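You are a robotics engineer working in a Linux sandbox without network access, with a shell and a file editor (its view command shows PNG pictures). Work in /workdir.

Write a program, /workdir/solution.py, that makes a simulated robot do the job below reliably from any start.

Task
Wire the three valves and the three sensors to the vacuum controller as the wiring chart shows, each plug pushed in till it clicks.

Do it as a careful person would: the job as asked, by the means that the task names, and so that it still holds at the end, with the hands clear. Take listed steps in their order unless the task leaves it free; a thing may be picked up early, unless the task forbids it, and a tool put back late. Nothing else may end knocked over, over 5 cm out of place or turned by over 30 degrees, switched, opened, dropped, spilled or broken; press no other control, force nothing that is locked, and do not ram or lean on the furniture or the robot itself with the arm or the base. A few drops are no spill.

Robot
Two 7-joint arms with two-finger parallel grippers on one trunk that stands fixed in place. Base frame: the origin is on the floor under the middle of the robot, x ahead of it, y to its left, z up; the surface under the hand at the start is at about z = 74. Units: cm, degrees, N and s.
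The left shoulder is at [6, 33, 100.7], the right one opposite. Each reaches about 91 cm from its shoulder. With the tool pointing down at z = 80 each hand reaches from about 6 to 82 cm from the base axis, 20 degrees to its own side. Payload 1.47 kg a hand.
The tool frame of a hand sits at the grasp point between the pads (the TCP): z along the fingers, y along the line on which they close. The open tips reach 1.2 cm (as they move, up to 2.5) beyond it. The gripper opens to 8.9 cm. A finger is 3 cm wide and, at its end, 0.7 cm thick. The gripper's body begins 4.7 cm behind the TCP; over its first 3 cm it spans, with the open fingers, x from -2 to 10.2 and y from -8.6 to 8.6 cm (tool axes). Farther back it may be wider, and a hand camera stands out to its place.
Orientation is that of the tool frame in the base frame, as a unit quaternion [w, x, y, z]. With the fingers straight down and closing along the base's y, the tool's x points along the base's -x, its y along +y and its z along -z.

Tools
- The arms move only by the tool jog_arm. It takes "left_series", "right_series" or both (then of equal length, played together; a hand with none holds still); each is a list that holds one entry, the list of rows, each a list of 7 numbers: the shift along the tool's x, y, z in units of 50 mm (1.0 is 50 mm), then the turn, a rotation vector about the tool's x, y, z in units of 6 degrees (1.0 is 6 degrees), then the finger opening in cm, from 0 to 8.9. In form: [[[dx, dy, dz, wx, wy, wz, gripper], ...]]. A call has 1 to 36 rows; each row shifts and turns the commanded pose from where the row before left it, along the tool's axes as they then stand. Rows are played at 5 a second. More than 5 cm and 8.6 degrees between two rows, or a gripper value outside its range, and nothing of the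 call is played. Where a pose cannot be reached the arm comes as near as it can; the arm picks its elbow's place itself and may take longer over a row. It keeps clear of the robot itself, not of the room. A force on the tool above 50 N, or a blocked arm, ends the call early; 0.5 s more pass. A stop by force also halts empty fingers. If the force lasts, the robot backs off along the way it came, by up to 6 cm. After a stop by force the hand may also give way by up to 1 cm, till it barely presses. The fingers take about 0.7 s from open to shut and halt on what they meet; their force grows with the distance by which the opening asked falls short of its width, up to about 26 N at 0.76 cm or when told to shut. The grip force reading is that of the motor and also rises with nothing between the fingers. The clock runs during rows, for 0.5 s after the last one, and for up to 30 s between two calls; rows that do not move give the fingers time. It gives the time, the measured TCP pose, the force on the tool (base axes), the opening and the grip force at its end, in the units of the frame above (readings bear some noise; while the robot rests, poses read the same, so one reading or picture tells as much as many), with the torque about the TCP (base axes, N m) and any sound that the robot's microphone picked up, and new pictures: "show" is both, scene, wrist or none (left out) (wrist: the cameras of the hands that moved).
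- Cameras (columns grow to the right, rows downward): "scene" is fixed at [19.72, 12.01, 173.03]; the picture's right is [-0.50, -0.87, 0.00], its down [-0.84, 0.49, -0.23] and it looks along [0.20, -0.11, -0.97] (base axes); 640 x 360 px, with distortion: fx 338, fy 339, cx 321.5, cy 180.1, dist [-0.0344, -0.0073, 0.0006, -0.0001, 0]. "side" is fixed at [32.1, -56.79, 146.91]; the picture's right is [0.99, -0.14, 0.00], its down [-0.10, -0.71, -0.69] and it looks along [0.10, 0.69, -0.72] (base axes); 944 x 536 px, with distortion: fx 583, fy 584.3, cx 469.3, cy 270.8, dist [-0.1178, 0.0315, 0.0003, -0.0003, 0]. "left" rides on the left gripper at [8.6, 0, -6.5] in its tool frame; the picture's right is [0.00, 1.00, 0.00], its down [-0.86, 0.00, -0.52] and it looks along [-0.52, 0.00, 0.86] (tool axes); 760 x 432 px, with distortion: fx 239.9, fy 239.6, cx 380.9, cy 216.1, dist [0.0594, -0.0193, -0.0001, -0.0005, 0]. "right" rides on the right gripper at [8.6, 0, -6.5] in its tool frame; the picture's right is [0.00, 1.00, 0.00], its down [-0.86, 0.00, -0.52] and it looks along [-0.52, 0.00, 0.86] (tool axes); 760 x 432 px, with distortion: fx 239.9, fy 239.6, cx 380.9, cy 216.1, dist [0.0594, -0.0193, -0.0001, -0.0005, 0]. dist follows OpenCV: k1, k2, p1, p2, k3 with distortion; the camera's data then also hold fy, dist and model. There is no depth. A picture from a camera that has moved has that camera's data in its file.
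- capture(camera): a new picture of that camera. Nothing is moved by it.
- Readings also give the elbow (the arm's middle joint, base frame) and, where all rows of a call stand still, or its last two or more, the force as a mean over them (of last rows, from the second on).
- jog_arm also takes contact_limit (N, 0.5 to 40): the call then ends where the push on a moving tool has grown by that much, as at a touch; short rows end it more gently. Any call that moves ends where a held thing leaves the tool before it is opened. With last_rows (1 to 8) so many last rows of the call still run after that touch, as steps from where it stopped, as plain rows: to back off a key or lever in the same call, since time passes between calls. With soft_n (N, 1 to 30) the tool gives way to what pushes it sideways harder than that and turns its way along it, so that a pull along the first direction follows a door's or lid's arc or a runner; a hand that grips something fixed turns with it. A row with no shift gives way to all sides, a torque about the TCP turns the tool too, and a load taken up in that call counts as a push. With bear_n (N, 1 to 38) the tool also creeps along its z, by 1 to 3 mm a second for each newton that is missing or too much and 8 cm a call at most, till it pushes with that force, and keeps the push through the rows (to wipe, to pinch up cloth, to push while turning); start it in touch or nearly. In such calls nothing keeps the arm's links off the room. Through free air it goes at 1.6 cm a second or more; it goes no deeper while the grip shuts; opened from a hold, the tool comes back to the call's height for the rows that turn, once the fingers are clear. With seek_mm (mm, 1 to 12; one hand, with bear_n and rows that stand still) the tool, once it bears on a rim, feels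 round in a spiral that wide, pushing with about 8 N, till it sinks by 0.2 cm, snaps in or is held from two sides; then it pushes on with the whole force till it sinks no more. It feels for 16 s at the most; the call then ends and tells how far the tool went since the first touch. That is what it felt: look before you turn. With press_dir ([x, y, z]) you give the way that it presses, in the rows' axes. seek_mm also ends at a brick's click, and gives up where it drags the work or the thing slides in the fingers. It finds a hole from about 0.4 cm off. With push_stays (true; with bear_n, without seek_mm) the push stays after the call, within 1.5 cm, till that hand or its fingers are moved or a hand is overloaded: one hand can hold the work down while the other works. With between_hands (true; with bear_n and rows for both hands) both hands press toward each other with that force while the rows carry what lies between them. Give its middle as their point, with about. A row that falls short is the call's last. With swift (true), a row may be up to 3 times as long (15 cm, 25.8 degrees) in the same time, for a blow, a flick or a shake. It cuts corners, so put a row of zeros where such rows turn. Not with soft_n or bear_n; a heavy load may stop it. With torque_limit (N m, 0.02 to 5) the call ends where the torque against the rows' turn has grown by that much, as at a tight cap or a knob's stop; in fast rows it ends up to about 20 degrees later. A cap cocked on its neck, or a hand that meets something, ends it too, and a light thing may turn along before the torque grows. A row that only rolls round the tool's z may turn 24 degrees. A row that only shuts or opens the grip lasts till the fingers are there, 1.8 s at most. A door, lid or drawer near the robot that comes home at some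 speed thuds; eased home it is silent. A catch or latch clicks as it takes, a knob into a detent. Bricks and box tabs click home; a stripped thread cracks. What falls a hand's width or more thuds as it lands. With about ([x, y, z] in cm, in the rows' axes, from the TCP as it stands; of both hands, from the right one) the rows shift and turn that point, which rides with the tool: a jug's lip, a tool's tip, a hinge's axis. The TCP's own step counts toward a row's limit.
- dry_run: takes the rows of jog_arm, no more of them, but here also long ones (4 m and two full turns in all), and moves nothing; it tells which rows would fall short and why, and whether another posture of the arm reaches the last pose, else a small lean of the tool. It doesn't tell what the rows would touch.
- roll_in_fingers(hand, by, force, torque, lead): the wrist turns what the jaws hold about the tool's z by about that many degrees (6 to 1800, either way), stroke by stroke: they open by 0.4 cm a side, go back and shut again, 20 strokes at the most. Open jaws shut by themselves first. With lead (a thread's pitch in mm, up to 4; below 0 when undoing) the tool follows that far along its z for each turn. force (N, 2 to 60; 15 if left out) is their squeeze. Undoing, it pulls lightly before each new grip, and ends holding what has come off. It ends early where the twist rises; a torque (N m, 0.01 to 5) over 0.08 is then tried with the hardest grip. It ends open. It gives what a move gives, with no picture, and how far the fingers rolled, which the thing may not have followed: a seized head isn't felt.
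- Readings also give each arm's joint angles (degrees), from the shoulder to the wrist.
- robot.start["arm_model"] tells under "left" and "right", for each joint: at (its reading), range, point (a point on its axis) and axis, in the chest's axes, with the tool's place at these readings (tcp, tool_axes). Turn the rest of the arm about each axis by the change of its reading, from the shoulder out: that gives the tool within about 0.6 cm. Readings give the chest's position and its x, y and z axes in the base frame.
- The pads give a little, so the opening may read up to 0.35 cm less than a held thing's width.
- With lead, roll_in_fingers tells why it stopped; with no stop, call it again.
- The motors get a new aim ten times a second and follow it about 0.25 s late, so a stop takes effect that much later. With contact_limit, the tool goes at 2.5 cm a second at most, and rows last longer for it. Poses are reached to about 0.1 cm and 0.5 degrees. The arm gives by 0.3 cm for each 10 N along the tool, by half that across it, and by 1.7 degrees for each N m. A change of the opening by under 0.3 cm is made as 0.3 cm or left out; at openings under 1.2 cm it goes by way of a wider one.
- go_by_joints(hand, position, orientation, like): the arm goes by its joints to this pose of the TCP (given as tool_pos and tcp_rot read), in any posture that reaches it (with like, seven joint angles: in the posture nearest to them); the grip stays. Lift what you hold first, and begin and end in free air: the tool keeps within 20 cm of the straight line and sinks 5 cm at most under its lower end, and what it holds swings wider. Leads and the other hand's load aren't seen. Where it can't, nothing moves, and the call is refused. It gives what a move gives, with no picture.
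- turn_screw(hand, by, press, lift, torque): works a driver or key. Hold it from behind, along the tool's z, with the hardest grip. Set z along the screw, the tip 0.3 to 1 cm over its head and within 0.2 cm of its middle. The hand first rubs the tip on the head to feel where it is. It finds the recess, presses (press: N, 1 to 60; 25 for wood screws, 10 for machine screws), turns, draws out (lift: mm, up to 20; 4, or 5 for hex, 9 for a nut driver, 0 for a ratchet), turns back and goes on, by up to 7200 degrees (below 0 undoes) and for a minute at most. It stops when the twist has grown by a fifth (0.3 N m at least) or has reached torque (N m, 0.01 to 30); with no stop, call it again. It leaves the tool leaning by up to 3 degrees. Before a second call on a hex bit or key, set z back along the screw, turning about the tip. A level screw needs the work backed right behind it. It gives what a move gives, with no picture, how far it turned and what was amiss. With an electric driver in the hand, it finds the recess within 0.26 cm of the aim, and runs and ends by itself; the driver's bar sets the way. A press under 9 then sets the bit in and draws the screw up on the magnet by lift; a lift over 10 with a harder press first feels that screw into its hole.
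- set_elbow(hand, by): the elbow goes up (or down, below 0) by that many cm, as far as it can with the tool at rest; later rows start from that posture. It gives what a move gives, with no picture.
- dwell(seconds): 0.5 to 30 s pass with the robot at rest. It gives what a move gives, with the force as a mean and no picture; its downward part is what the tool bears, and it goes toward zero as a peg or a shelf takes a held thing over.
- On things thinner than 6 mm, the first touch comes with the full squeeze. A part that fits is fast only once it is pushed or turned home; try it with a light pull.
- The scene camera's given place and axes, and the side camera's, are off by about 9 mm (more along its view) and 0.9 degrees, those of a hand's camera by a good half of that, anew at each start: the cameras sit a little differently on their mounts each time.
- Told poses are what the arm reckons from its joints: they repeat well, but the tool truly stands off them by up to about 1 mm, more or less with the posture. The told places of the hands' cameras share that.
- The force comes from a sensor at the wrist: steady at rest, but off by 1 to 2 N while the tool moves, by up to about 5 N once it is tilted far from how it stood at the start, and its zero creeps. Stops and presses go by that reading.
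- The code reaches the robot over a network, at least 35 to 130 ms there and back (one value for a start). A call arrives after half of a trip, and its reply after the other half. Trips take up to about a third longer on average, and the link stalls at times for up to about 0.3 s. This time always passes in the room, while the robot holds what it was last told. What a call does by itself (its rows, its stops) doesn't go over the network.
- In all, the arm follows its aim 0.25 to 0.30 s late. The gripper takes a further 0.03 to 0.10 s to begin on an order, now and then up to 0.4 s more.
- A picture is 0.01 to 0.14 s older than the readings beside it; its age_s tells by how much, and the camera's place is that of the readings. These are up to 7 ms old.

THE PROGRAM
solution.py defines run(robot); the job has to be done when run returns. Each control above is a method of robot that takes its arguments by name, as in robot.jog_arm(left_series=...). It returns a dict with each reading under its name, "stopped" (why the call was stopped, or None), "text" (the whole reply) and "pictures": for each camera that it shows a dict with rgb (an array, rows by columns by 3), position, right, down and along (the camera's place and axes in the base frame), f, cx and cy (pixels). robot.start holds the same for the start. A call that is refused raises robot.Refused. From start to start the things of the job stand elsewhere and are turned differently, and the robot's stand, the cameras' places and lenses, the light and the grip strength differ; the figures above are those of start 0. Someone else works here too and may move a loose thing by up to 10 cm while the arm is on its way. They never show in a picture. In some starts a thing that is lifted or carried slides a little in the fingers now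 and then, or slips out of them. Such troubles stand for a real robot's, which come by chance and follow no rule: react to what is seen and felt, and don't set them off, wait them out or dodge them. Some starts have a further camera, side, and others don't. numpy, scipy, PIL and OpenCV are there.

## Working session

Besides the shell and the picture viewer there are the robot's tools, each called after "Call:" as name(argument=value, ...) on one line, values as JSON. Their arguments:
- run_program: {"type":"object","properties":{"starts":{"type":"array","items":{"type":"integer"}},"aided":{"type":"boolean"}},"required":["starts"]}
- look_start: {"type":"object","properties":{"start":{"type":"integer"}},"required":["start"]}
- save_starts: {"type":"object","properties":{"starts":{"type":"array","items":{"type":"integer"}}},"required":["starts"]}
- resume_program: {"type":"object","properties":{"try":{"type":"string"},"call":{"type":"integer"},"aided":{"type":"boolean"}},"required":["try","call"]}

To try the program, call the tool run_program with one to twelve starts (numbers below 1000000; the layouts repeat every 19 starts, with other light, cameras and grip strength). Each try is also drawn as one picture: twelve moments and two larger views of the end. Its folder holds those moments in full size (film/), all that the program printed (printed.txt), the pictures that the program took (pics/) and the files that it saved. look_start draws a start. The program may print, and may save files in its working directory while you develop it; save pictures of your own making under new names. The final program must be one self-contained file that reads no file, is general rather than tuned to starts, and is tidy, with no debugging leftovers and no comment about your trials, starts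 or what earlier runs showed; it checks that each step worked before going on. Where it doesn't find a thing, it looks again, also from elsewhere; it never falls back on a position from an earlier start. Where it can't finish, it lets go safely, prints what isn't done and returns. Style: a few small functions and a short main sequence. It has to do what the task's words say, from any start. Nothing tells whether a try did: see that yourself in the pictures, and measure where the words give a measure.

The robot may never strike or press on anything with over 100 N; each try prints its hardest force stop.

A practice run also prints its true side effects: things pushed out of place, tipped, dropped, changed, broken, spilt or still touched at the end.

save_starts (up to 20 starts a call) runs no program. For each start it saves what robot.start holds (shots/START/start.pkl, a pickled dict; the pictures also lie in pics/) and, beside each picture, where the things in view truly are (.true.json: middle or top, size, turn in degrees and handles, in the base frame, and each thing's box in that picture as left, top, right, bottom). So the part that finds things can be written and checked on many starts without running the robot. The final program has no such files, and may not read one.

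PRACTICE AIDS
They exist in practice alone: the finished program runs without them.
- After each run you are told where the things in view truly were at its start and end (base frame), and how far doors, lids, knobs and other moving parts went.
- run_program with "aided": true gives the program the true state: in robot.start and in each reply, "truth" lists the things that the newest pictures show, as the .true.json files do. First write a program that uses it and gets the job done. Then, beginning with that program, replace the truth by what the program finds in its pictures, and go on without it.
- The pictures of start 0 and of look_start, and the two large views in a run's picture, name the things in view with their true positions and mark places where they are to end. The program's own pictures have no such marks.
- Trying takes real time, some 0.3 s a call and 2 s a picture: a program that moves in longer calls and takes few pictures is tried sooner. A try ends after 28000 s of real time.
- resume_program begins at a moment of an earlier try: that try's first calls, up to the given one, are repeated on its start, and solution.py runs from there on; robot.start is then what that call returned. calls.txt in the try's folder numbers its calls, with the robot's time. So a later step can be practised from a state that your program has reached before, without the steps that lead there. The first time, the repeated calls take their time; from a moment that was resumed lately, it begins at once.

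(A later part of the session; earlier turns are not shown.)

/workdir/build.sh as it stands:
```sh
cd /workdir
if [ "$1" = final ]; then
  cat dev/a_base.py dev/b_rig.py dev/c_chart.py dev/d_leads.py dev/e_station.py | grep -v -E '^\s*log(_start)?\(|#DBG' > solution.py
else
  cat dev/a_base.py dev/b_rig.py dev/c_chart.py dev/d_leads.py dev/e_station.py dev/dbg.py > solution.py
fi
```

```bash
cd /workdir; grep -v '  p \[' runs/035_start75/log.txt | grep -v -E 'stop:|> stopped|plug score|heard' | sed -n 176,215p | cut -c1-190; python3 recs.py 035_start75 3 0.85 008 011 014 016 019 021 025 029 033
```

```text
  334 SECOND 3 [-11.  12.] -40
  336 [036_hover] hover [-10.97  12.31] -35 crowding [16.63 18.63 14.09] pin 2.06
  336   SHIFT grip [-8.9  -3.98 -0.35] move [-2.86 11.43] spin 0 lift 0.70 cost 1.69
# 337   turn 82.50 [-0.08  0.09  0.19] (4.62 52.11 123.51) [-105.   47.  139.  147.  -30.   74.  -43.]
  341   pinch [ 0.1  -0.01 -0.05] [-0.2 -0.1  0.6] 
  342   width 0.31 [ 0.4 -0.4  0.6]
  344   shifted [-0.28  1.51  0.03] (82.78 82.50) -0.09 0.35 [ 2.4 -0.8  0.5]
  352 [037_survey] survey 9 (0 2 3 4 5) [0.97 0.98 1.   1.   1.  ] 
  352   plugs 1 1 (([-12.18  13.4 ] -53)) 
  352   pairs ((0 1)) [3.34] margin 95.66
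# 352 
  352 SECOND 3 [-12.  13.] -53
  354 [038_hover] hover [-12.31  13.43] -55 crowding [4.25 7.03 6.69] pin 21.71
  354   SHIFT grip [-7.19 -2.87 -0.35] move [-6.42  2.87] spin 55 lift 0.70 cost 1.62
# 355   turn 24.29 [ 0.07 -0.34  0.01] (6.71 56.20 119.38) [-98.  57. 131. 146. -40.  82. -99.]
  359   pinch [ 0.07 -0.06 -0.04] [-0.2 -0.3  0.1] 
  360   width 0.35 [-0.2 -0.4  0.1]
  362   shifted [-3.52  1.56  0.01] (24.31 79.43) 32.48 0.35 [ 1.5 -1.2  0.3]
  370 [039_survey] survey 10 (0 2 3 4 5) [0.97 0.99 1.   1.   0.99] 
  370   plugs 1 1 (([-14.99  16.6 ] 27)) 
  370   pairs ((0 1)) [2.88] margin 96.12
# 370 
  370 SECOND 3 [-15.  17.] 27
  372 [040_hover] hover [-15.06  16.67] 27 crowding [0.   0.35 0.3 ] pin 22.40
# 373   turn 27.00 [-0.2  -0.17 -0.11] (6.81 52.00 123.61) [-100.   46.  129.  141.  -35.   74. -103.]
  377   pinch [-0.02  0.05 -0.05] [-0.1 -0.1  0.8] 
  378   width 1.25 [-0.5 -0.6  0.9]
  382   carried [-0.05 -0.04 -0.01] [-0.4 -0.4 -0.4] 1.25 [ -66.   41.   76.  132.  -55.   52. -132.] (18.77 49.60 121.90)  
  383 [041_hand] inhand -0.94 2.28 3.22 1.25
  390   press True [-0.14  0.02  0.05] [-8.9  1.1 -0.1] peak 9.30
  391 INSERT 1 True time 838.90
  398 [042_survey] survey 0 (0 1 2 3 4 5) [0.96 1.   1.   1.   1.   1.  ] 
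  403 spot 0.71 ([54.2  6.  77.8] 0)
  417   pinch [ 0.07 -0.02  0.  ] [-0.1  0.4  0.1] 
  418   width 0.00 [ 0.1  0.6 -0.3]
  418 bench 74.00 [ -6.75 -10.5   -3.55] 0.01 
  420 cal [-0.15 -0.4  -0.33  0.45  0.16  0.08 53.11  6.02 77.55  0.15] (6 4 5 4 5) 0.20 0.15
  422   chart rows 0.15 3
  422   spell ABC (0 1 2) [0.89 0.92 0.94] 1.13
  422   spell 123 (1 0 2) [0.93 0.88 0.86] 0.81
```

View /workdir/v/z.png

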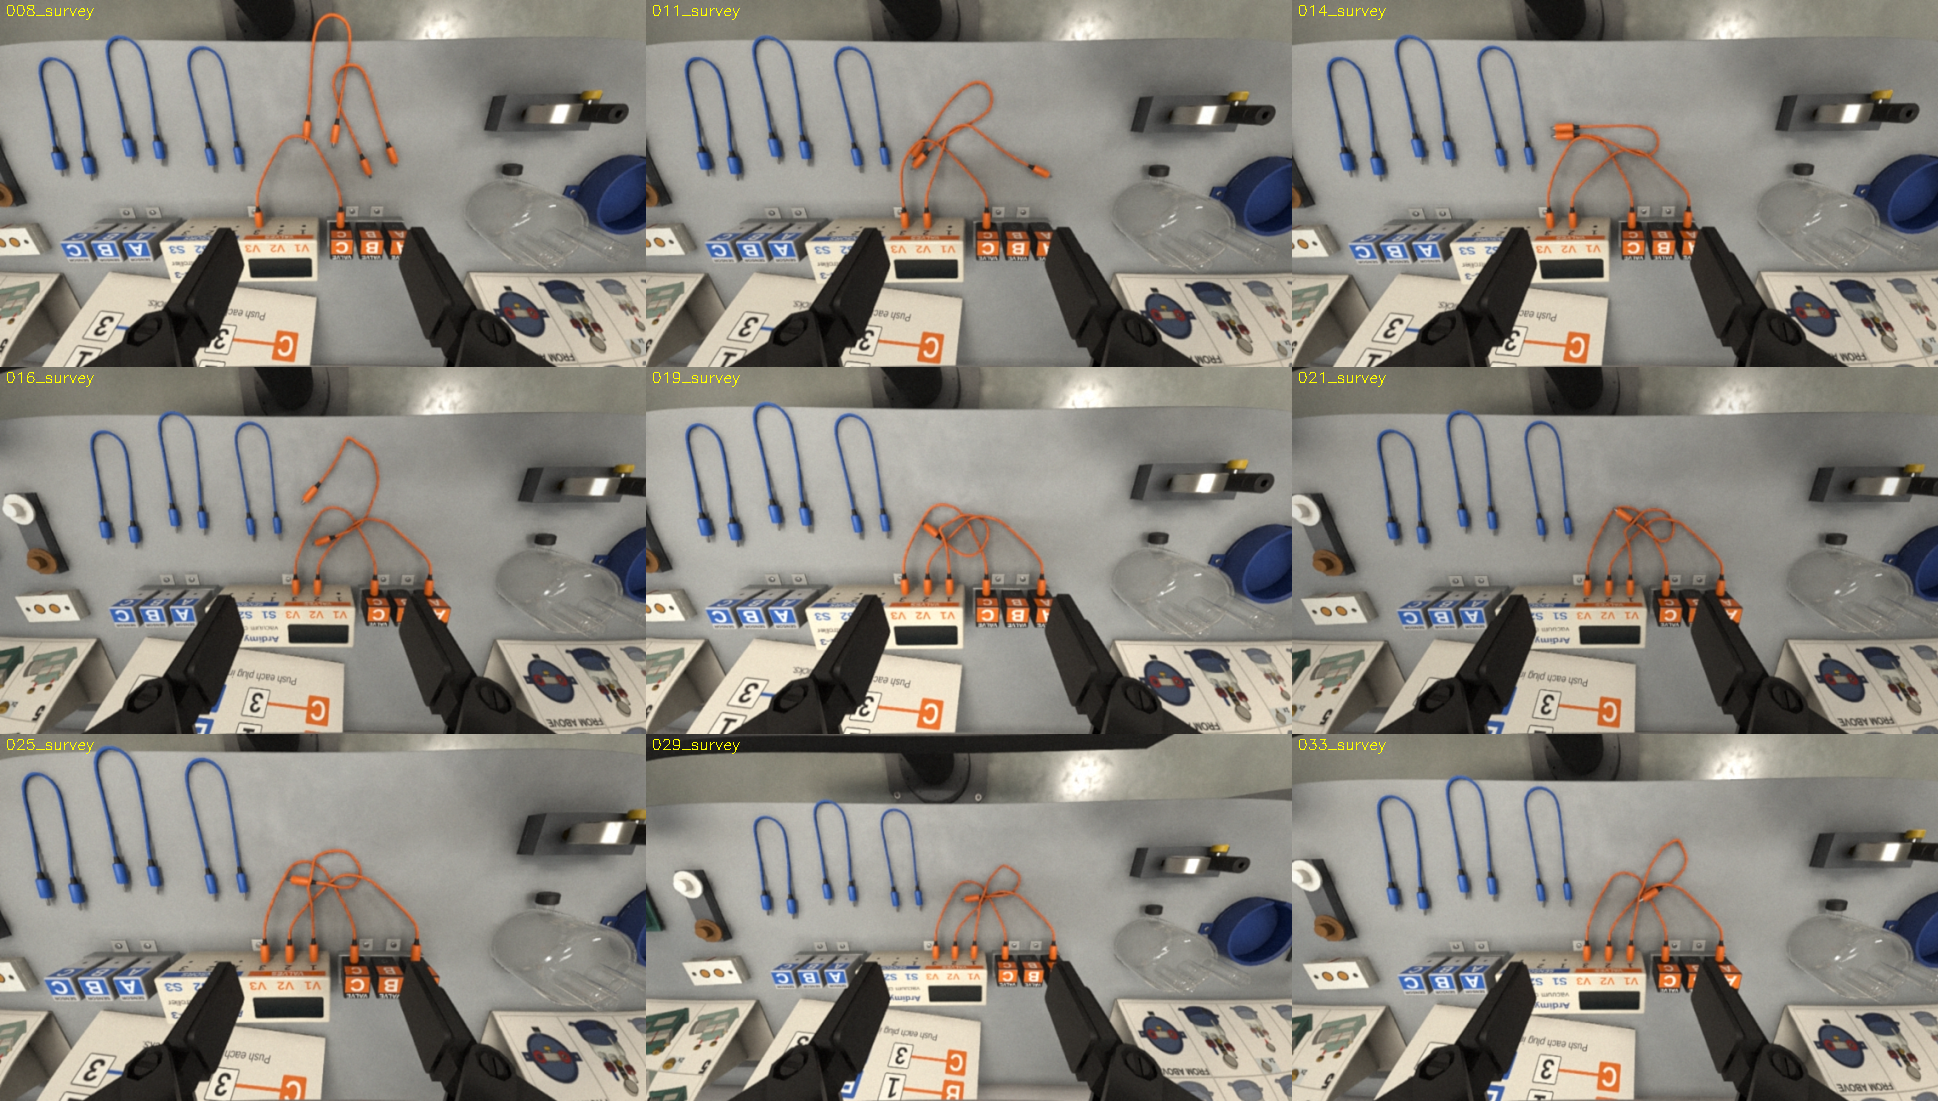

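```bash
cd /workdir; grep -v '  p \[' runs/035_start79/log.txt | grep -v -E 'stop:|> stopped|plug score|heard' | awk '{n=($1=="#")?$2:$1} n>=112 && n<=290' | cut -c1-190; python3 recs.py 035_start79 3 0.85 011 012 014 015 016 017 018 020 022
```

```text
  115   pinch [0.   0.03 0.02] [0.2 0.3 0.2] 
  116   width 1.28 [ 0.1  0.  -0.1]
  119   carried [-0.04  0.09 -0.02] [ 0.1 -0.2  0.3] 1.28 [ -58.   49.   73.  121.  -58.   58. -133.] (22.39 50.10 118.70)  
  120 [012_hand] inhand -0.80 2.44 3.24 1.28
  128   press True [0.01 0.02 0.06] [-10.4   0.   -1. ] peak 10.50
  129 INSERT 0 True time 261.70
  136 [013_survey] survey 0 (0 1 3) [1. 1. 1.] 
  136   plugs 3 3 (([-10.82   0.47] 0) ([-10.84   5.05] 0) ([-1.87 11.53] -6)) 
  136   pairs ((0 3) (1 2)) [ 2.18 -0.19] margin 52.01
# 136 
  136 SECOND 0 [-2. 12.] -6
  138 [014_hover] hover [-2.32 11.64] -6 crowding [120.75 121.92 110.21] pin 0.56
  138   SHIFT grip [-3.49  0.04 -0.35] move [-11.43  -2.86] spin 0 lift 0.70 cost 1.60
# 139   turn -11.33 [ 0.08 -0.35  0.19] (23.40 44.40 122.00) [ -48.   44.   91.  107.  -45.   78. -136.]
  143   pinch [-0.03  0.05  0.03] [0.4 0.5 1. ] 
  144   width 0.63 [-0.3 -0.3  0.5]
  146   shifted [-7.12 -1.85 -0.  ] (-11.05 -11.33) -0.09 0.61 [ 1.1  0.8 -0.3]
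  149   RISE SNAG 6.55 [-0.5 -0.3 -1.2]
  151   RISE SNAG 6.97 [ 0.3  0.  -1.3]
  153   RISE SNAG 10.20 [-1.4 -1.  -0.9]
  155   RISE SNAG 10.30 [ 0.6 -0.1 -1.9]
  157   RISE SNAG 10.44 [ 1.4  0.  -2. ]
  159   RISE SNAG 9.76 [ 2.  -0.1 -2.2]
  166 [015_survey] survey 1 (0 1 3) [0.99 0.98 1.  ] 
  166   plugs 3 3 (([-10.8    0.47] 0) ([-10.96   4.98] 0) ([-3.74  2.  ] -49)) 
  166   pairs ((0 3) (1 2)) [ 2.41 -0.04] margin 51.63
# 166 
  166 SECOND 0 [-4.  2.] -49
  168 [016_hover] hover [-3.73  2.03] -49 crowding [157.62 157.92 148.55] pin 0.00
  168   SHIFT grip [-4.73  0.06 -0.35] move [-5.99 -2.14] spin 49 lift 0.70 cost 2.43
# 169   turn -50.00 [ 0.31 -0.15 -0.2 ] (26.20 40.90 121.08) [ -35.   46.   88.  102.  -47.   81. -169.]
  173   pinch [0.02 0.   0.02] [-0.1 -0.3  0.6] 
  174   width 0.32 [ 0.  -0.3  0.5]
  176   shifted [-5.98 -2.09  0.01] (-50.31 -0.64) 49.61 0.32 [1.4 1.9 0.6]
  184 [017_survey] survey 2 (0 1 3) [0.98 0.99 0.99] 
  184   plugs 3 3 (([-11.96   3.09] -32) ([-10.9   -0.97] 0) ([-11.53   0.9 ] -15)) 
  184   pairs ((0 1) (2 3)) [4.45 3.63] margin 41.92
# 184 
  184 SECOND 0 [-12.   3.] -32
  186 [018_hover] hover [-11.89   3.06] -33 crowding [3.3  6.12 1.46] pin 12.10
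# 187   turn -32.74 [ 0.33 -0.1   0.07] (25.51 42.51 121.00) [ -40.   47.   97.  111.  -48.   81. -142.]
  191   pinch [0.03 0.04 1.04] [ 0.3 -0.6  0.4] TOUCH
  191   BADGRASP
  198 [019_survey] survey 3 (0 1 3) [0.99 0.99 1.  ] 
  198   plugs 3 3 (([-11.96   3.08] -33) ([-11.08  -0.89] -3) ([-11.52   0.88] -12)) 
  198   pairs ((0 1) (2 3)) [3.98 0.69] margin 45.33
# 198 
  198 SECOND 0 [-12.   3.] -33
  200 [020_hover] hover [-11.84   3.05] -33 crowding [2.98 5.71 1.25] pin 13.88
  200   SHIFT grip [-3.81 -0.16 -0.35] move [7.47 2.88] spin 51 lift 0.70 cost 1.40
# 201   turn -30.00 [-0.28 -0.16 -0.16] (23.91 44.31 121.70) [ -46.   46.  102.  117.  -46.   79. -139.]
  205   pinch [-0.   -0.03  0.04] [ 0.4 -0.3  0.6] 
  206   width 0.27 [ 0.4 -0.1  0.4]
  208   shifted [7.5  2.78 0.02] (-30.24 21.00) 50.97 0.27 [ 0.4 -0.4 -0.2]
  216 [021_survey] survey 4 (0 1 3) [0.99 0.99 1.  ] 
  216   plugs 3 3 (([-3.84  9.16] 17) ([-11.55   0.93] -8) ([-10.91  -0.93] -1)) 
  216   pairs ((0 1) (2 3)) [5.19 1.27] margin 43.54
# 216 
  216 SECOND 0 [-4.  9.] 17
  218 [022_hover] hover [-4.47  8.93] -155 crowding [226.   185.42 233.82] pin 0.00
  218   SHIFT grip [ 6.07 -0.24 -0.35] move [-10.93   5.7 ] spin -114 lift 0.70 cost 1.40
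# 219   turn 170.45 [-0.24 -0.09  0.01] (14.19 31.92 129.29) [-25.   8.  59. 113.  -8.  63.  28.]
  223   pinch [-0.02  0.03  0.36] [0.8 0.  1.6] TOUCH
  224   width 0.32 [ 0.6 -0.2  0.5]
  226   shifted [-11.02   5.62  -0.1 ] (170.47 56.45) -113.65 0.32 [-0.1 -0.7 -0.3]
  234 [023_survey] survey 5 (0 1 3) [0.99 0.98 1.  ] 
  234   plugs 3 3 (([-24.38   5.92] -113) ([-11.55   0.84] -9) ([-11.09  -0.91] -3)) 
  234   pairs ((0 1) (2 3)) [2.87 0.58] margin 46.55
# 234 
  234 SECOND 0 [-24.   6.] -113
  236 [024_hover] hover [-24.37   5.96] -114 crowding [0.  0.3 0.3] pin 17.49
  236   SHIFT grip [-0.4  0.   0. ] move [17.39  0.07] spin 82 lift 0.70 cost 3.02
# 237   turn 65.66 [-0.07 -0.32 -0.21] (11.60 42.82 128.30) [-81.  28. 130. 135. -23.  66. -52.]
  241   pinch [ 0.03 -0.08  0.02] [-0.1 -0.4  0.6] 
  242   width 1.28 [ 0.1 -0.3 -0.1]
  244   shifted [17.44  0.02 -0.04] (65.35 147.66) 81.88 1.28 [-0.1 -0.7 -0.2]
  252 [025_survey] survey 6 (0 1 3) [1.   0.98 1.  ] 
  252   plugs 3 3 (([-6.47  5.84] -12) ([-11.02  -0.92] -1) ([-11.5    0.87] -10)) 
  252   pairs ((0 1) (2 3)) [3.38 0.36] margin 46.26
# 252 
  252 SECOND 0 [-6.  6.] -12
  254 [026_hover] hover [-6.46  5.87] -11 crowding [0.  0.3 0.3] pin 0.00
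# 255   turn -10.52 [-0.02 -0.23  0.07] (25.10 41.12 122.11) [ -38.   43.   88.  104.  -44.   78. -130.]
  259   pinch [-0.01 -0.1   0.03] [0.2 0.  0.4] 
  260   width 1.28 [ 0.2 -0.3 -0.1]
  263   carried [ 0.03  0.03 -0.08] [-0.2 -0.1 -0.7] 1.28 [ -26.   54.   67.  106.  -57.   62. -116.] (30.40 39.70 116.39)  
  264 [027_hand] inhand -0.78 2.34 3.12 1.28
  274   press True [-0.07  0.05  0.04] [-15.9   0.5  -1.1] peak 17.70
  275 INSERT 4 True time 602.30
  282 [028_survey] survey 0 (0 1 3 4) [1.   0.99 1.   1.  ] 
  282   plugs 2 2 (([-10.95  -0.9 ] -1) ([-11.49   0.89] -9)) 
  282   pairs ((0 1)) [0.79] margin 98.21
# 282 
  282 PLAN ((2 0 [-11.   1.] 0))
  284 [029_hover] hover [-11.48   0.85] -11 crowding [12.9  16.03 10.23] pin 4.99
  284   SHIFT grip [-4.42  0.15 -0.35] move [-2.86  2.86] spin 0 lift 0.70 cost 0.25
# 285   turn -19.60 [-0.28 -0.3  -0.33] (23.19 40.98 123.70) [ -41.   40.   97.  115.  -41.   75. -130.]
  289   pinch [ 0.04 -0.04  0.04] [0.  0.  0.1] 
  290   width 0.32 [ 0.  -0.2  0.1]
```

View /workdir/v/z.png

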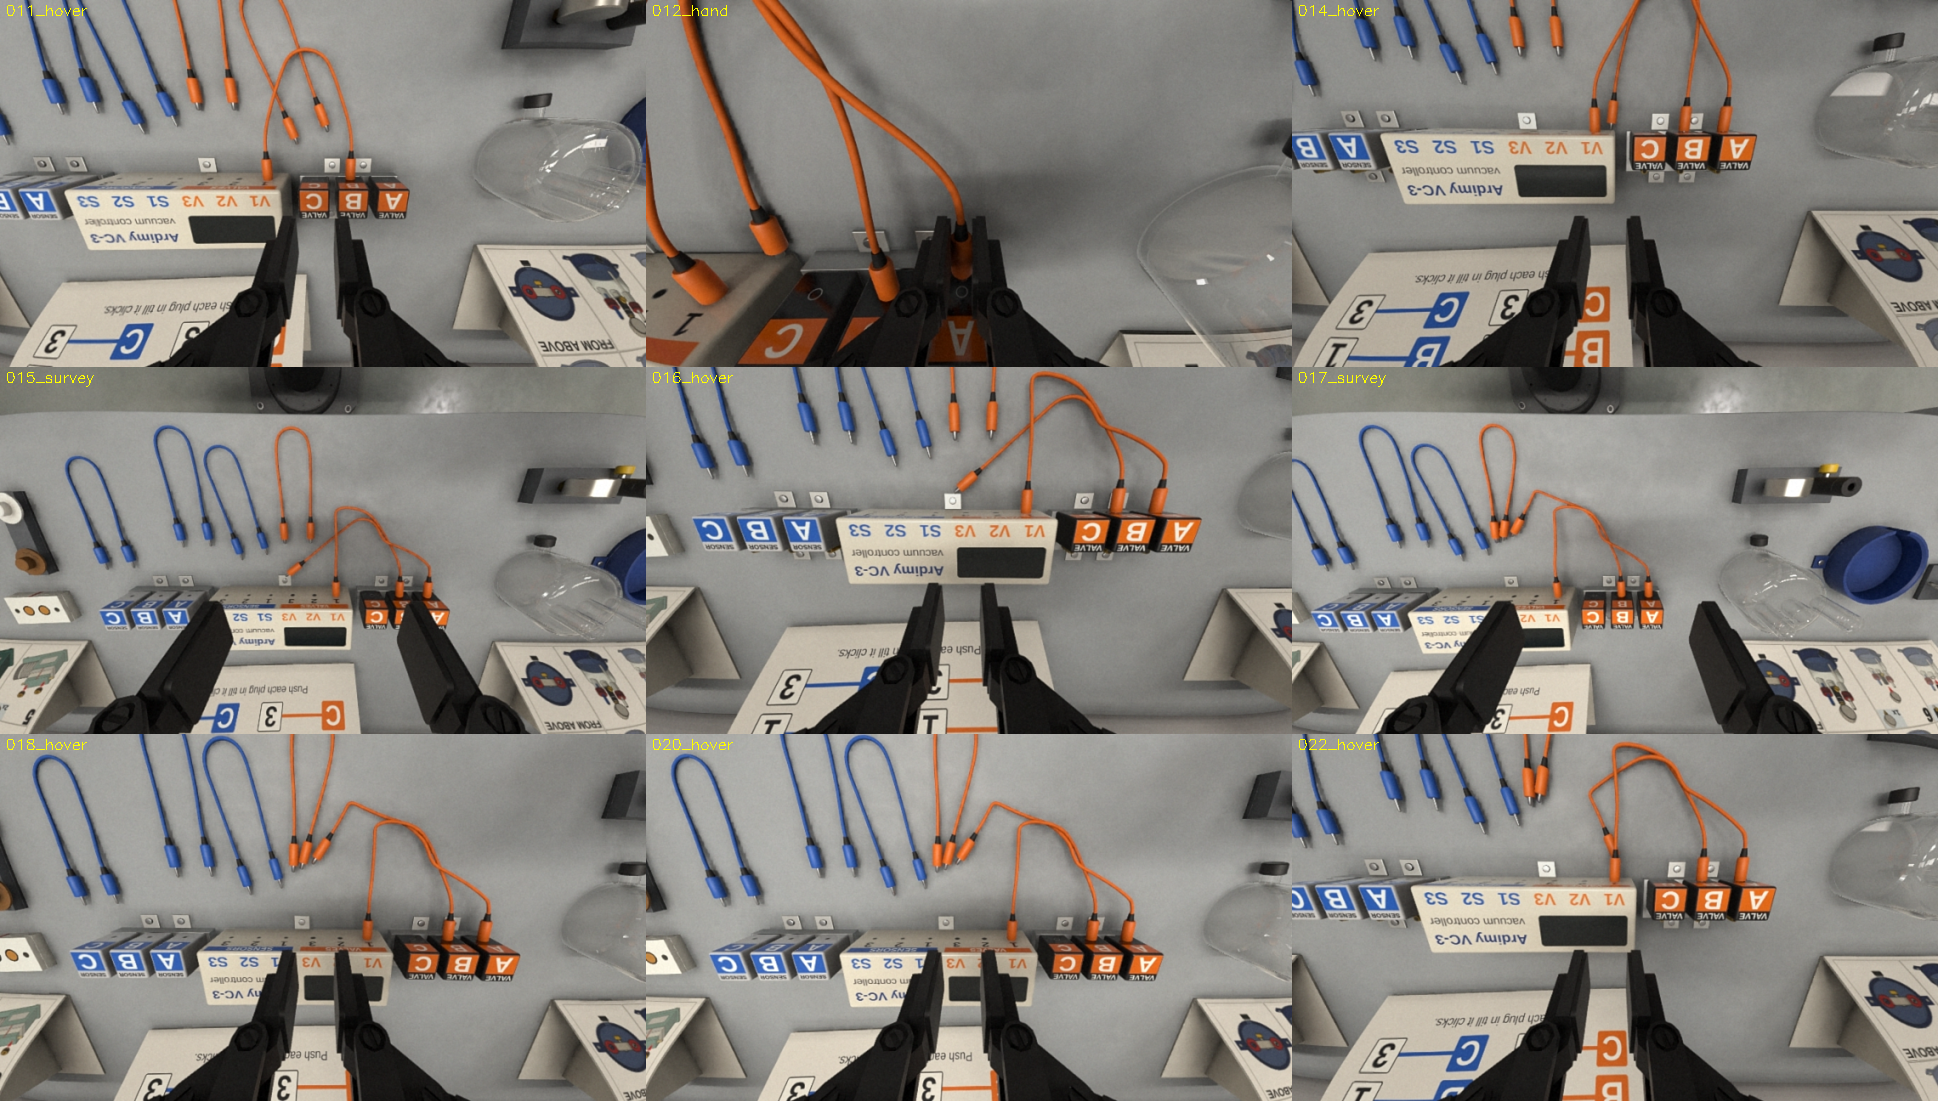

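```bash
cd /workdir; sh build.sh final; python3 lint.py; wc -l solution.py; sed -n '/^# -* .*socket/,/^# -* a hand and its basic moves/p' solution.py | head -420
```

```text
unused top {'run'}
trace_cords long 26
1030 solution.py
# ---------------------------------------------------------------- the socket row

def label_pattern(scale):
    y, z = sheet(np.array([0, 1.8]), np.array([-1, 0]), np.array([0, -1]), 56, 3.6, scale).transpose(2, 0, 1)
    bars = (abs(y) > 0.45) & (abs(y) < 11.3) & (z > 2.7)
    tags = (abs(abs(y)[..., None] - SOCKET_Y[:3]).min(-1) < 1.65) & (z > 1.45)
    return ((bars | tags) * np.sign(y)).astype(np.float32)


def spot_row(view):
    """The rough pose of the socket row, from the pattern of its coloured labels; None if it is not seen."""
    tint, pattern, best, row = view.tint(), label_pattern(4), 0.5, None
    for yaw in range(-12, 13, 3):
        for x in np.arange(35, 80, 0.4):
            points = sheet(np.array([x, 0, BENCH_Z + SOCKET_Z + 1.8]), -turned(yaw) @ Y, -Z, 110, 4.6, 4)
            match = cv2.matchTemplate(view.sample(tint, points), pattern, cv2.TM_CCORR_NORMED)
            _, score, _, (u, v) = cv2.minMaxLoc(match)
            if score > best:
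                best, row = score, Pose(points[v + len(pattern) // 2, u + pattern.shape[1] // 2] - 1.8 * Z, yaw)
    return row


def peak(score):
    """The highest value of a map and its place (column, row) from the map's middle, between pixels."""
    v, u = np.unravel_index(score[1:-1, 1:-1].argmax(), score[1:-1, 1:-1].shape)
    around = score[v:v + 3, u:u + 3]
    fine = [np.clip((c - a) / max(2 * (2 * b - a - c), 1e-9), -0.5, 0.5) for a, b, c in (around[1], around[:, 1])]
    return around[1, 1], np.array([u + 1, v + 1]) + fine - (np.array(score.shape[::-1]) - 1) / 2


def fingertips(fingers):
    """Pixels of the two open fingertips, in a picture where only the fingers are dark."""
    tips = []
    for left in (215, 440):
        part = cv2.resize(fingers[230:320, left:left + 110], None, fx=4, fy=4, interpolation=cv2.INTER_CUBIC)
        dark = part < np.percentile(part, [5, 70]) @ [0.7, 0.3]
        labels, _ = ndi.label(dark)
        rows, columns = np.nonzero(labels == np.bincount(labels[dark]).argmax())
        top = np.sort(rows)[100] - 3
        tips.append([left + (columns[rows < top + 28].mean() - 1.5) / 4, 230 + (top - 2) / 4])
    return np.array(tips)


def socket_pattern(index, scale):
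    """A valve's socket is a bright ring, the others are dark holes."""
    r = np.linalg.norm(sheet(np.zeros(3), X, Y, 1.3, 1.3, scale), axis=-1)
    ring, hole = np.exp(-((r - 0.36) / 0.09) ** 2), -1 / (1 + np.exp((r - (0.35 if index < 6 else 0.25)) / 0.04))
    return (ring if index < 3 else hole).astype(np.float32)


def socket_pixels(view, sockets, yaw, fingers, reach):
    """(index, pixel) of each socket that this view shows within reach of where it is expected."""
    grey, found, across = view.grey(), [], -turned(yaw) @ Y
    for index, socket in enumerate(sockets):
        sight = socket - view.place
        if sight @ heading(yaw) < 0.5 * np.linalg.norm(sight):
            continue
        points = sheet(socket, across, -Z, 1.3 + 2 * reach, 1.3 + 2 * reach, 20)
        match = cv2.matchTemplate(view.sample(grey, points), socket_pattern(index, 20), cv2.TM_CCOEFF_NORMED)
        score, (u, v) = peak(match)
        centre = socket + (u * across - v * Z) / 20
        free = view.sample(fingers, sheet(centre, across, -Z, 1.3, 1.3, 5)).min() > 0.5 * np.median(fingers)
        if free and score > (0.45 if index < 3 else 0.75):
            found.append((index, view.project(centre)))
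    return found


def calibrate(pictures, tip_places, row):
    """The camera's mount, the row's pose and its sockets, fitted to the pictures; None if they fit badly.

    tip_places are where the fingertips were for the last picture. The row keeps its height.
    """
    fingers = np.max([View(picture, np.zeros(6)).grey() for picture in pictures], 0)
    tips = fingertips(fingers)

    def sockets(q):
        return q[6:9] + np.outer(SOCKET_Y + q[10:], turned(q[9]) @ Y)

    def errors(q, seen):
        views = [View(picture, q[:6]) for picture in pictures]
        pixels = [view.project(sockets(q)[index]) - pixel for view, found in zip(views, seen) for index, pixel in found]
        priors = np.r_[q[:3] / 5, q[3:6], (q[8] - row.place[2]) / 0.01, q[10:] / 0.3]
        return np.concatenate([priors, *(views[-1].project(tip_places) - tips) * [2.5, 0.5], *pixels])

    q = np.r_[np.zeros(6), row.place, row.yaw, np.zeros(12)]
    for reach in (0.9, 0.5, 0.3):
        seen = [socket_pixels(View(picture, q[:6]), sockets(q), q[9], fingers, reach) for picture in pictures]
        q = least_squares(errors, q, args=(seen,), loss="soft_l1").x
    if sum(map(len, seen)) >= 14 and np.median(abs(errors(q, seen)[23:])) < 0.7:
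        return q[:6], Pose(q[6:9], q[9]), sockets(q)


# ---------------------------------------------------------------- the wiring chart

STROKES = {
    "A": [(0, 10), (5, 0), (8, 7), (2, 7), (8, 7), (10, 10)],
    "B": [(0, 5), (7, 5), (9, 2), (7, 0), (0, 0), (0, 10), (7, 10), (10, 7), (7, 5)],
    "C": [(10, 2), (7, 0), (3, 0), (0, 3), (0, 7), (3, 10), (7, 10), (10, 8)],
    "1": [(1, 2), (5, 0), (5, 10), (0, 10), (10, 10)],
    "2": [(0, 2), (3, 0), (7, 0), (10, 2), (9, 4), (0, 9), (0, 10), (10, 10)],
    "3": [(0, 2), (3, 0), (7, 0), (9, 2), (8, 4), (4, 5), (8, 5), (10, 7), (7, 10), (3, 10), (0, 8)],
}


def glyph(ink):
    """The largest blot of ink, scaled to a standard size and contrast."""
    labels, blots = ndi.label(ink)
    if not blots:
        return np.zeros(400)
    blot = (labels == np.bincount(labels[ink]).argmax()).astype(np.uint8)
    shape = cv2.resize(blot[ndi.find_objects(blot)[0]].astype(np.float32), (20, 20), interpolation=cv2.INTER_AREA)
    shape = cv2.GaussianBlur(shape, (0, 0), 1.2).ravel()
    return (shape - shape.mean()) / (20 * shape.std() + 1e-6)


def spell(inks, characters):
    """Which of the characters each picture shows, each being used once; None if that is unclear."""
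    strokes = [10 * np.int32(STROKES[character]) + 20 for character in characters]
    types = [cv2.polylines(np.zeros((140, 140), np.uint8), [stroke], False, 1, 24) for stroke in strokes]
    match = np.array([glyph(ink) for ink in inks]) @ np.array([glyph(ink > 0) for ink in types]).T
    best, second = sorted(permutations(range(3)), key=lambda order: -match[range(3), order].sum())[:2]
    return best if match[range(3), best].sum() > match[range(3), second].sum() + 0.25 else None


def chart_rows(grey, tint, level):
    """(letter, digit) as ink, for each coloured square with a line that leads to a numbered box."""
    labels, _ = ndi.label(tint > level)
    for k, (rows, columns) in enumerate(ndi.find_objects(labels), 1):
        shape = ndi.binary_fill_holes(labels[rows, columns] == k)
        thickness = shape.sum(0)
        size, length = thickness.max(), len(thickness)
        if size < 16 or not 2 < length / size < 4.5:
            continue
        square = ndi.binary_opening(shape, np.ones((size // 2, size // 2)))
        if square.any() and thickness[:size].mean() > 0.7 * size and thickness[-length // 3:].max() < 0.4 * size:
            pale = tint[rows, columns] < 0.5 * tint[rows, columns][square].max()
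            letter = ndi.binary_erosion(square, iterations=2) & pale
            middle = columns.stop + 0.5 * square.sum() / size, rows.start + np.nonzero(shape[:, -5:])[0].mean()
            box = cv2.getRectSubPix(grey, (int(0.75 * size), int(0.85 * size)), middle)
            yield letter, box < (box.min() + box.max()) / 2


def read_chart(view, sign, points):
    """The pairs of sockets that the chart joins with leads of one colour; None if it cannot be read."""
    grey, tint = view.sample(view.grey(), points), sign * view.sample(view.tint(), points)
    for level in (0.15, 0.11, 0.08, 0.2):
        rows = list(chart_rows(grey, tint, level))
        if len(rows) == 3:
            letters, digits = (spell(inks, characters) for inks, characters in zip(zip(*rows), ("ABC", "123")))
            if letters and digits:
                return [(a, 3 + k) if sign > 0 else (6 + k, 9 + a) for a, k in zip(letters, digits)]


# ---------------------------------------------------------------- plugs and cords

# Places on and round a plug, in its own frame.
BODY = patch(-1.15, 1.15, -0.5, 0.5)
RIM = np.vstack([patch(-1.2, 1.2, 0.85, 1.1), patch(-1.2, 1.2, -1.1, -0.85), patch(1.7, 2.0, -0.6, 0.6)])
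SLEEVE = patch(-2.25, -1.8, -0.12, 0.12)
STUB = patch(-1.5, -1.4, -0.6, 0.6)
AROUND = patch(-1.9, 1.9, -1.1, 1.1)
PIN = np.vstack([patch(1.7, 3.2, 0.45, 0.8), patch(1.7, 3.2, -0.8, -0.45)])
FINGERS = patch(-1.6, 1.6, -1.7, 1.7)
BESIDE = np.vstack([patch(-2.5, 0.7, 0.95, 1.95), patch(-2.5, 0.7, -1.95, -0.95)])
OUTLINE = np.array([[-1.65, -0.8, 0], [1.6, -0.8, 0], [1.6, 0.8, 0], [-1.65, 0.8, 0]])

# A cord is traced in steps of STEP; the first NEAR of them are its near stretch.
STEP, NEAR = 0.4, 32


def find_plugs(view, sign, places):
    """The plugs of one colour that lie at some of the places, the clearest first."""
    colour, black = view.colour(sign), view.black()
    crossed = ndi.maximum_filter(view.colour(-sign), 5) > 0.2
    colour = np.where(crossed, ndi.grey_closing(colour, 11), colour)
    places = places[view.sample(ndi.uniform_filter(colour, 3), places) > 0.9]
    if not len(places):
        return []
    poses = [Pose(places, yaw) for yaw in np.arange(-180.0, 180, 10)]
    scores = np.array([2 * view.mean(colour, pose, BODY) - view.mean(colour, pose, RIM)
                       + view.mean(black, pose, SLEEVE) / 2 for pose in poses])
    best, plugs = scores.max(0), []
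    while best.max() > 1.7:
        plug = Pose(places[best.argmax()], poses[scores[:, best.argmax()].argmax()].yaw)
        plugs.append(refined(view, colour, plug))
        u, v, _ = ((places - plug.place) @ turned(plug.yaw)).T
        best[(np.hypot(u, v) < 1.1) | (abs(u + 1.2) < 3.3) & (abs(v) < 0.9)] = 0
    return plugs


def refined(view, colour, plug):
    """The plug's pose fitted to its outline."""
    edge = np.minimum(PLUG_HALF + 0.05 - abs(AROUND[:, 0]), PLUG_R - abs(AROUND[:, 1]))
    weight = np.tanh(edge / 0.1) * np.exp(-(edge / 0.35) ** 2)

    def moved(q):
        return Pose(plug.place + [q[0], q[1], 0], plug.yaw + 20 * q[2])

    def misfit(q):
        return -view.sample(colour, moved(q).place + AROUND @ turned(moved(q).yaw).T) @ weight

    options = dict(initial_simplex=np.vstack([np.zeros(3), 0.2 * np.eye(3)]), xatol=0.005, fatol=np.inf)
    return moved(minimize(misfit, np.zeros(3), method="Nelder-Mead", options=options).x)


def cord_paths(view, gaps, tail):
    """Step by step, the smooth paths from a plug's tail that cross the fewest gaps, with their last yaws and costs."""
    paths, yaws, costs = tail.place[None, None], np.array([tail.yaw + 180.0]), np.zeros(1)
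    curves = np.arange(-25.0, 26, 5)
    while True:
        yaws = (yaws[:, None] + curves).ravel()
        ends = np.repeat(paths[:, -1], len(curves), 0) + STEP * heading(yaws)
        costs = (costs[:, None] + (curves / 25) ** 2).ravel() + view.sample(gaps, ends, 0.3)
        order = costs.argsort()
        cells = np.round(np.c_[ends[:, :2] / 0.15, yaws / 5]).astype(int) @ [10 ** 6, 10 ** 3, 1]
        keep = order[np.sort(np.unique(cells[order], return_index=True)[1])[:1200]]
        paths, yaws, costs = np.hstack([paths[keep // len(curves)], ends[keep, None]]), yaws[keep], costs[keep]
        yield paths, yaws, costs


def trace_cords(view, sign, plugs, z):
    """For each plug i and j: how badly a cord of the right length fits the picture between them, and its points.

    The cords are taken to lie at height z. With None for j, it is the likeliest cord from plug i to anywhere.
    """
    yaws = np.array([plug.yaw for plug in plugs])
    sights = np.array([slid(plug, -TAIL).place for plug in plugs]) - view.place
    stretch = (z - view.place[2]) / sights[:, 2]
    tails, extra = view.place + sights * stretch[:, None], np.linalg.norm(sights[:, :2], axis=1) * (stretch - 1) / 2
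    tint = cv2.GaussianBlur(sign * view.tint(), (0, 0), 0.8)
    typical = np.median([view.sample(tint, tail + STUB @ turned(yaw).T).max() for tail, yaw in zip(tails, yaws)])
    gaps = (1 - np.clip(tint / max(typical, 0.1), 0, 1)) ** 2
    misfits, cords = np.full((len(plugs),) * 2, np.inf), {}
    for i, tail in enumerate(map(Pose, tails, yaws)):
        for length, (paths, last, costs) in zip(np.arange(STEP, CORD + 6, STEP), cord_paths(view, gaps, tail)):
            if length < CORD:
                cords[i, None] = paths[0]
            if length < CORD - 5:
                continue
            total = costs[:, None] + ((paths[:, -1:] - tails) ** 2).sum(-1) / 0.35 ** 2
            total += (wrapped(last[:, None] - yaws) / 20) ** 2
            total += ((length - CORD - extra[i] - extra) / (1 + extra[i] + extra)) ** 2
            for j in np.nonzero(total.min(0) < misfits[i])[0]:
                misfits[i, j] = misfits[j, i] = total[:, j].min()
                cords[i, j] = paths[total[:, j].argmin()]
                cords[j, i] = cords[i, j][::-1]
    return np.minimum(misfits, 25), cords


def lead_of(plug, cord, partner=None):
    """A lead's two plugs; a partner that was not seen is taken to lie at the cord's far end."""
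    way = cord[-1] - cord[-3]
    partner = partner or slid(Pose(cord[-1] + 0.35 * Z, yaw_of(way)), TAIL)
    return Plug(*plug, cord), Plug(*partner, cord[::-1])


def pairings(items):
    if not items:
        yield []
    for other in items[1:]:
        for rest in pairings([item for item in items[1:] if item != other]):
            yield [(items[0], other)] + rest


def match_ends(misfits):
    """The pairs of ends that fit best, and whether the first end's partner is clear."""
    ranked = sorted((sum(misfits[pair] for pair in pairs), pairs) for pairs in pairings(list(range(len(misfits)))))
    least, pairs = ranked[0]
    margin = 3 if misfits[pairs[0]] <= min(misfits[0].min(), 12) else 12
    return pairs, all(total >= least + margin or other[0] == pairs[0] for total, other in ranked)


def abreast(a, b):
    along, across, _ = abs((b.place - a.place) @ turned(a.yaw))
    return abs(wrapped(a.yaw - b.yaw)) < 12 and along < 1.6 and across < 5.6


def alike(a, b):
    return np.linalg.norm(a.place - b.place) < 0.3 and abs(wrapped(a.yaw - b.yaw)) < 6


def curl(plug):
    """+1 if the lead's other leg runs on this plug's left, -1 if on its right."""
    ways = np.diff(plug.cord, axis=0)
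    return -1 if np.cross(ways[:-1], ways[1:])[:, 2].sum() > 0 else 1


def nearness(points, others):
    """1 where some of the points and the others meet, seen from above, and 0 where they are well apart."""
    return np.exp(-((np.reshape(points, (-1, 1, 3)) - others)[..., :2] ** 2).sum(-1).min() / 2.8 ** 2)


def other_leads(view, plug):
    """A picture of all plugs and cords but this plug and the near stretch of its cord."""
    others = view.coloured()
    body = plug.place + OUTLINE @ turned(plug.yaw).T
    stub = [slid(plug, -TAIL + by).place for by in (0.2, -0.4)]
    lines = [np.int32(16 * view.project(line)) for line in (stub, plug.cord[:NEAR])]
    width = round(0.8 * view.picture["f"] / np.linalg.norm(view.place - plug.place))
    cv2.fillConvexPoly(others, np.int32(16 * view.project(body)), 0, shift=4)
    return cv2.polylines(others, lines, False, 0, width, shift=4)


def lack_of_room(view, others, middle):
    """A function that tells by how much points round middle come nearer to the other leads than is needed."""
    places = sheet(middle, Y, X, 56, 56, 4)
    room = ndi.distance_transform_edt(view.sample(ndi.maximum_filter(others, 2), places) < 0.5) / 4

    def lack(points, needed):
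        found = ndi.map_coordinates(room, 4 * (np.reshape(points, (-1, 3)) - places[0, 0])[:, :2].T, order=1)
        return max(needed - found.min(), 0)

    return lack


def grips_along(view, plug):
    """Poses at which the fingers could pinch a plug, or its cord where this view shows it."""
    cord = plug.cord[:NEAR]
    ways, shown = cord[:-4] - cord[4:], view.sample(abs(view.tint()), cord) > 0.15
    on_cord = [Pose(cord[k + 2], yaw_of(way)) for k, way in enumerate(ways[:-2]) if shown[k:k + 5].all()]
    return [slid(plug, by) for by in np.arange(1.2, -3.0, -STEP)] + on_cord


def hanging_cord(sockets, ahead):
    """Points of the curve that a cord will make between two plugged sockets."""
    (a, b), t = sockets, np.linspace(0, 1, 30)[:, None]
    depth = 0.5 * np.sqrt(CORD ** 2 - 1.3 * np.sum((a - b) ** 2))
    return a + (b - a) * t * t * (3 - 2 * t) - (PLUG_HALF + TAIL + 3.7 * depth * t * (1 - t)) * ahead


# ---------------------------------------------------------------- a hand and its basic moves
```

```bash
cd /workdir; cp solution.py /workdir/dev/final_a.txt; grep -n -E 'log\(|DBG|open\(|pickle|truth' solution.py; tail -50 solution.py; md5sum solution.py
```

```text
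    return hand.arm.clicked


# ---------------------------------------------------------------- the job

def wire(hand):
    """Plug in end after end, looking anew each time, until the hand's six sockets are filled."""
    failures, before, hand.tried = 0, [], []
    for _ in range(70):
        hand.park()
        view = survey(hand, failures)
        if len(hand.filled) == 6:
            return
        if failures > 19:
            break
        ends = [pair for link in hand.links for pair in permutations(link)]
        begun = [(a, b) for a, b in ends if a in hand.filled and b not in hand.filled]
        leads, done = find_leads(hand, view, [a for a, _ in begun], before), False
        if begun:
            done = pick(hand, leads[0][1]) and insert(hand, begun[0][1])
        elif leads:
            before, step = [plug for lead in leads for plug in lead], next_step(hand, view, leads)
            done = pick(hand, step.plug, step.partner) and insert(hand, step.socket, step.swing)
        failures, hand.tried = (0, []) if done else (failures + 1, hand.tried)
    raise Stuck(f"{6 - len(hand.filled)} of their 6 plugs are not in")


def work(hand):
    """Do what is left of a hand's part and take it aside; the reason if the part cannot be finished."""
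    try:
        try:
            if not hand.links:
                find_sockets(hand)
                hand.links = find_links(hand)
            wire(hand)
        finally:
            hand.park()
    except (Stuck, hand.arm.robot.Refused) as trouble:
        return str(trouble)


def run(robot):
    hands = Hand(robot, "left", 1), Hand(robot, "right", -1)
    for hand in hands:
        hand.park()
    for hand in hands:
        work(hand)
    for hand in hands:  # a second round checks all plugs and takes up what was left
        trouble = work(hand)
        print(f"The {hand.name} are", f"not wired: {trouble}" if trouble else "wired")
96b96f6ebc328c93d19bf1dd05b31616  solution.py
```

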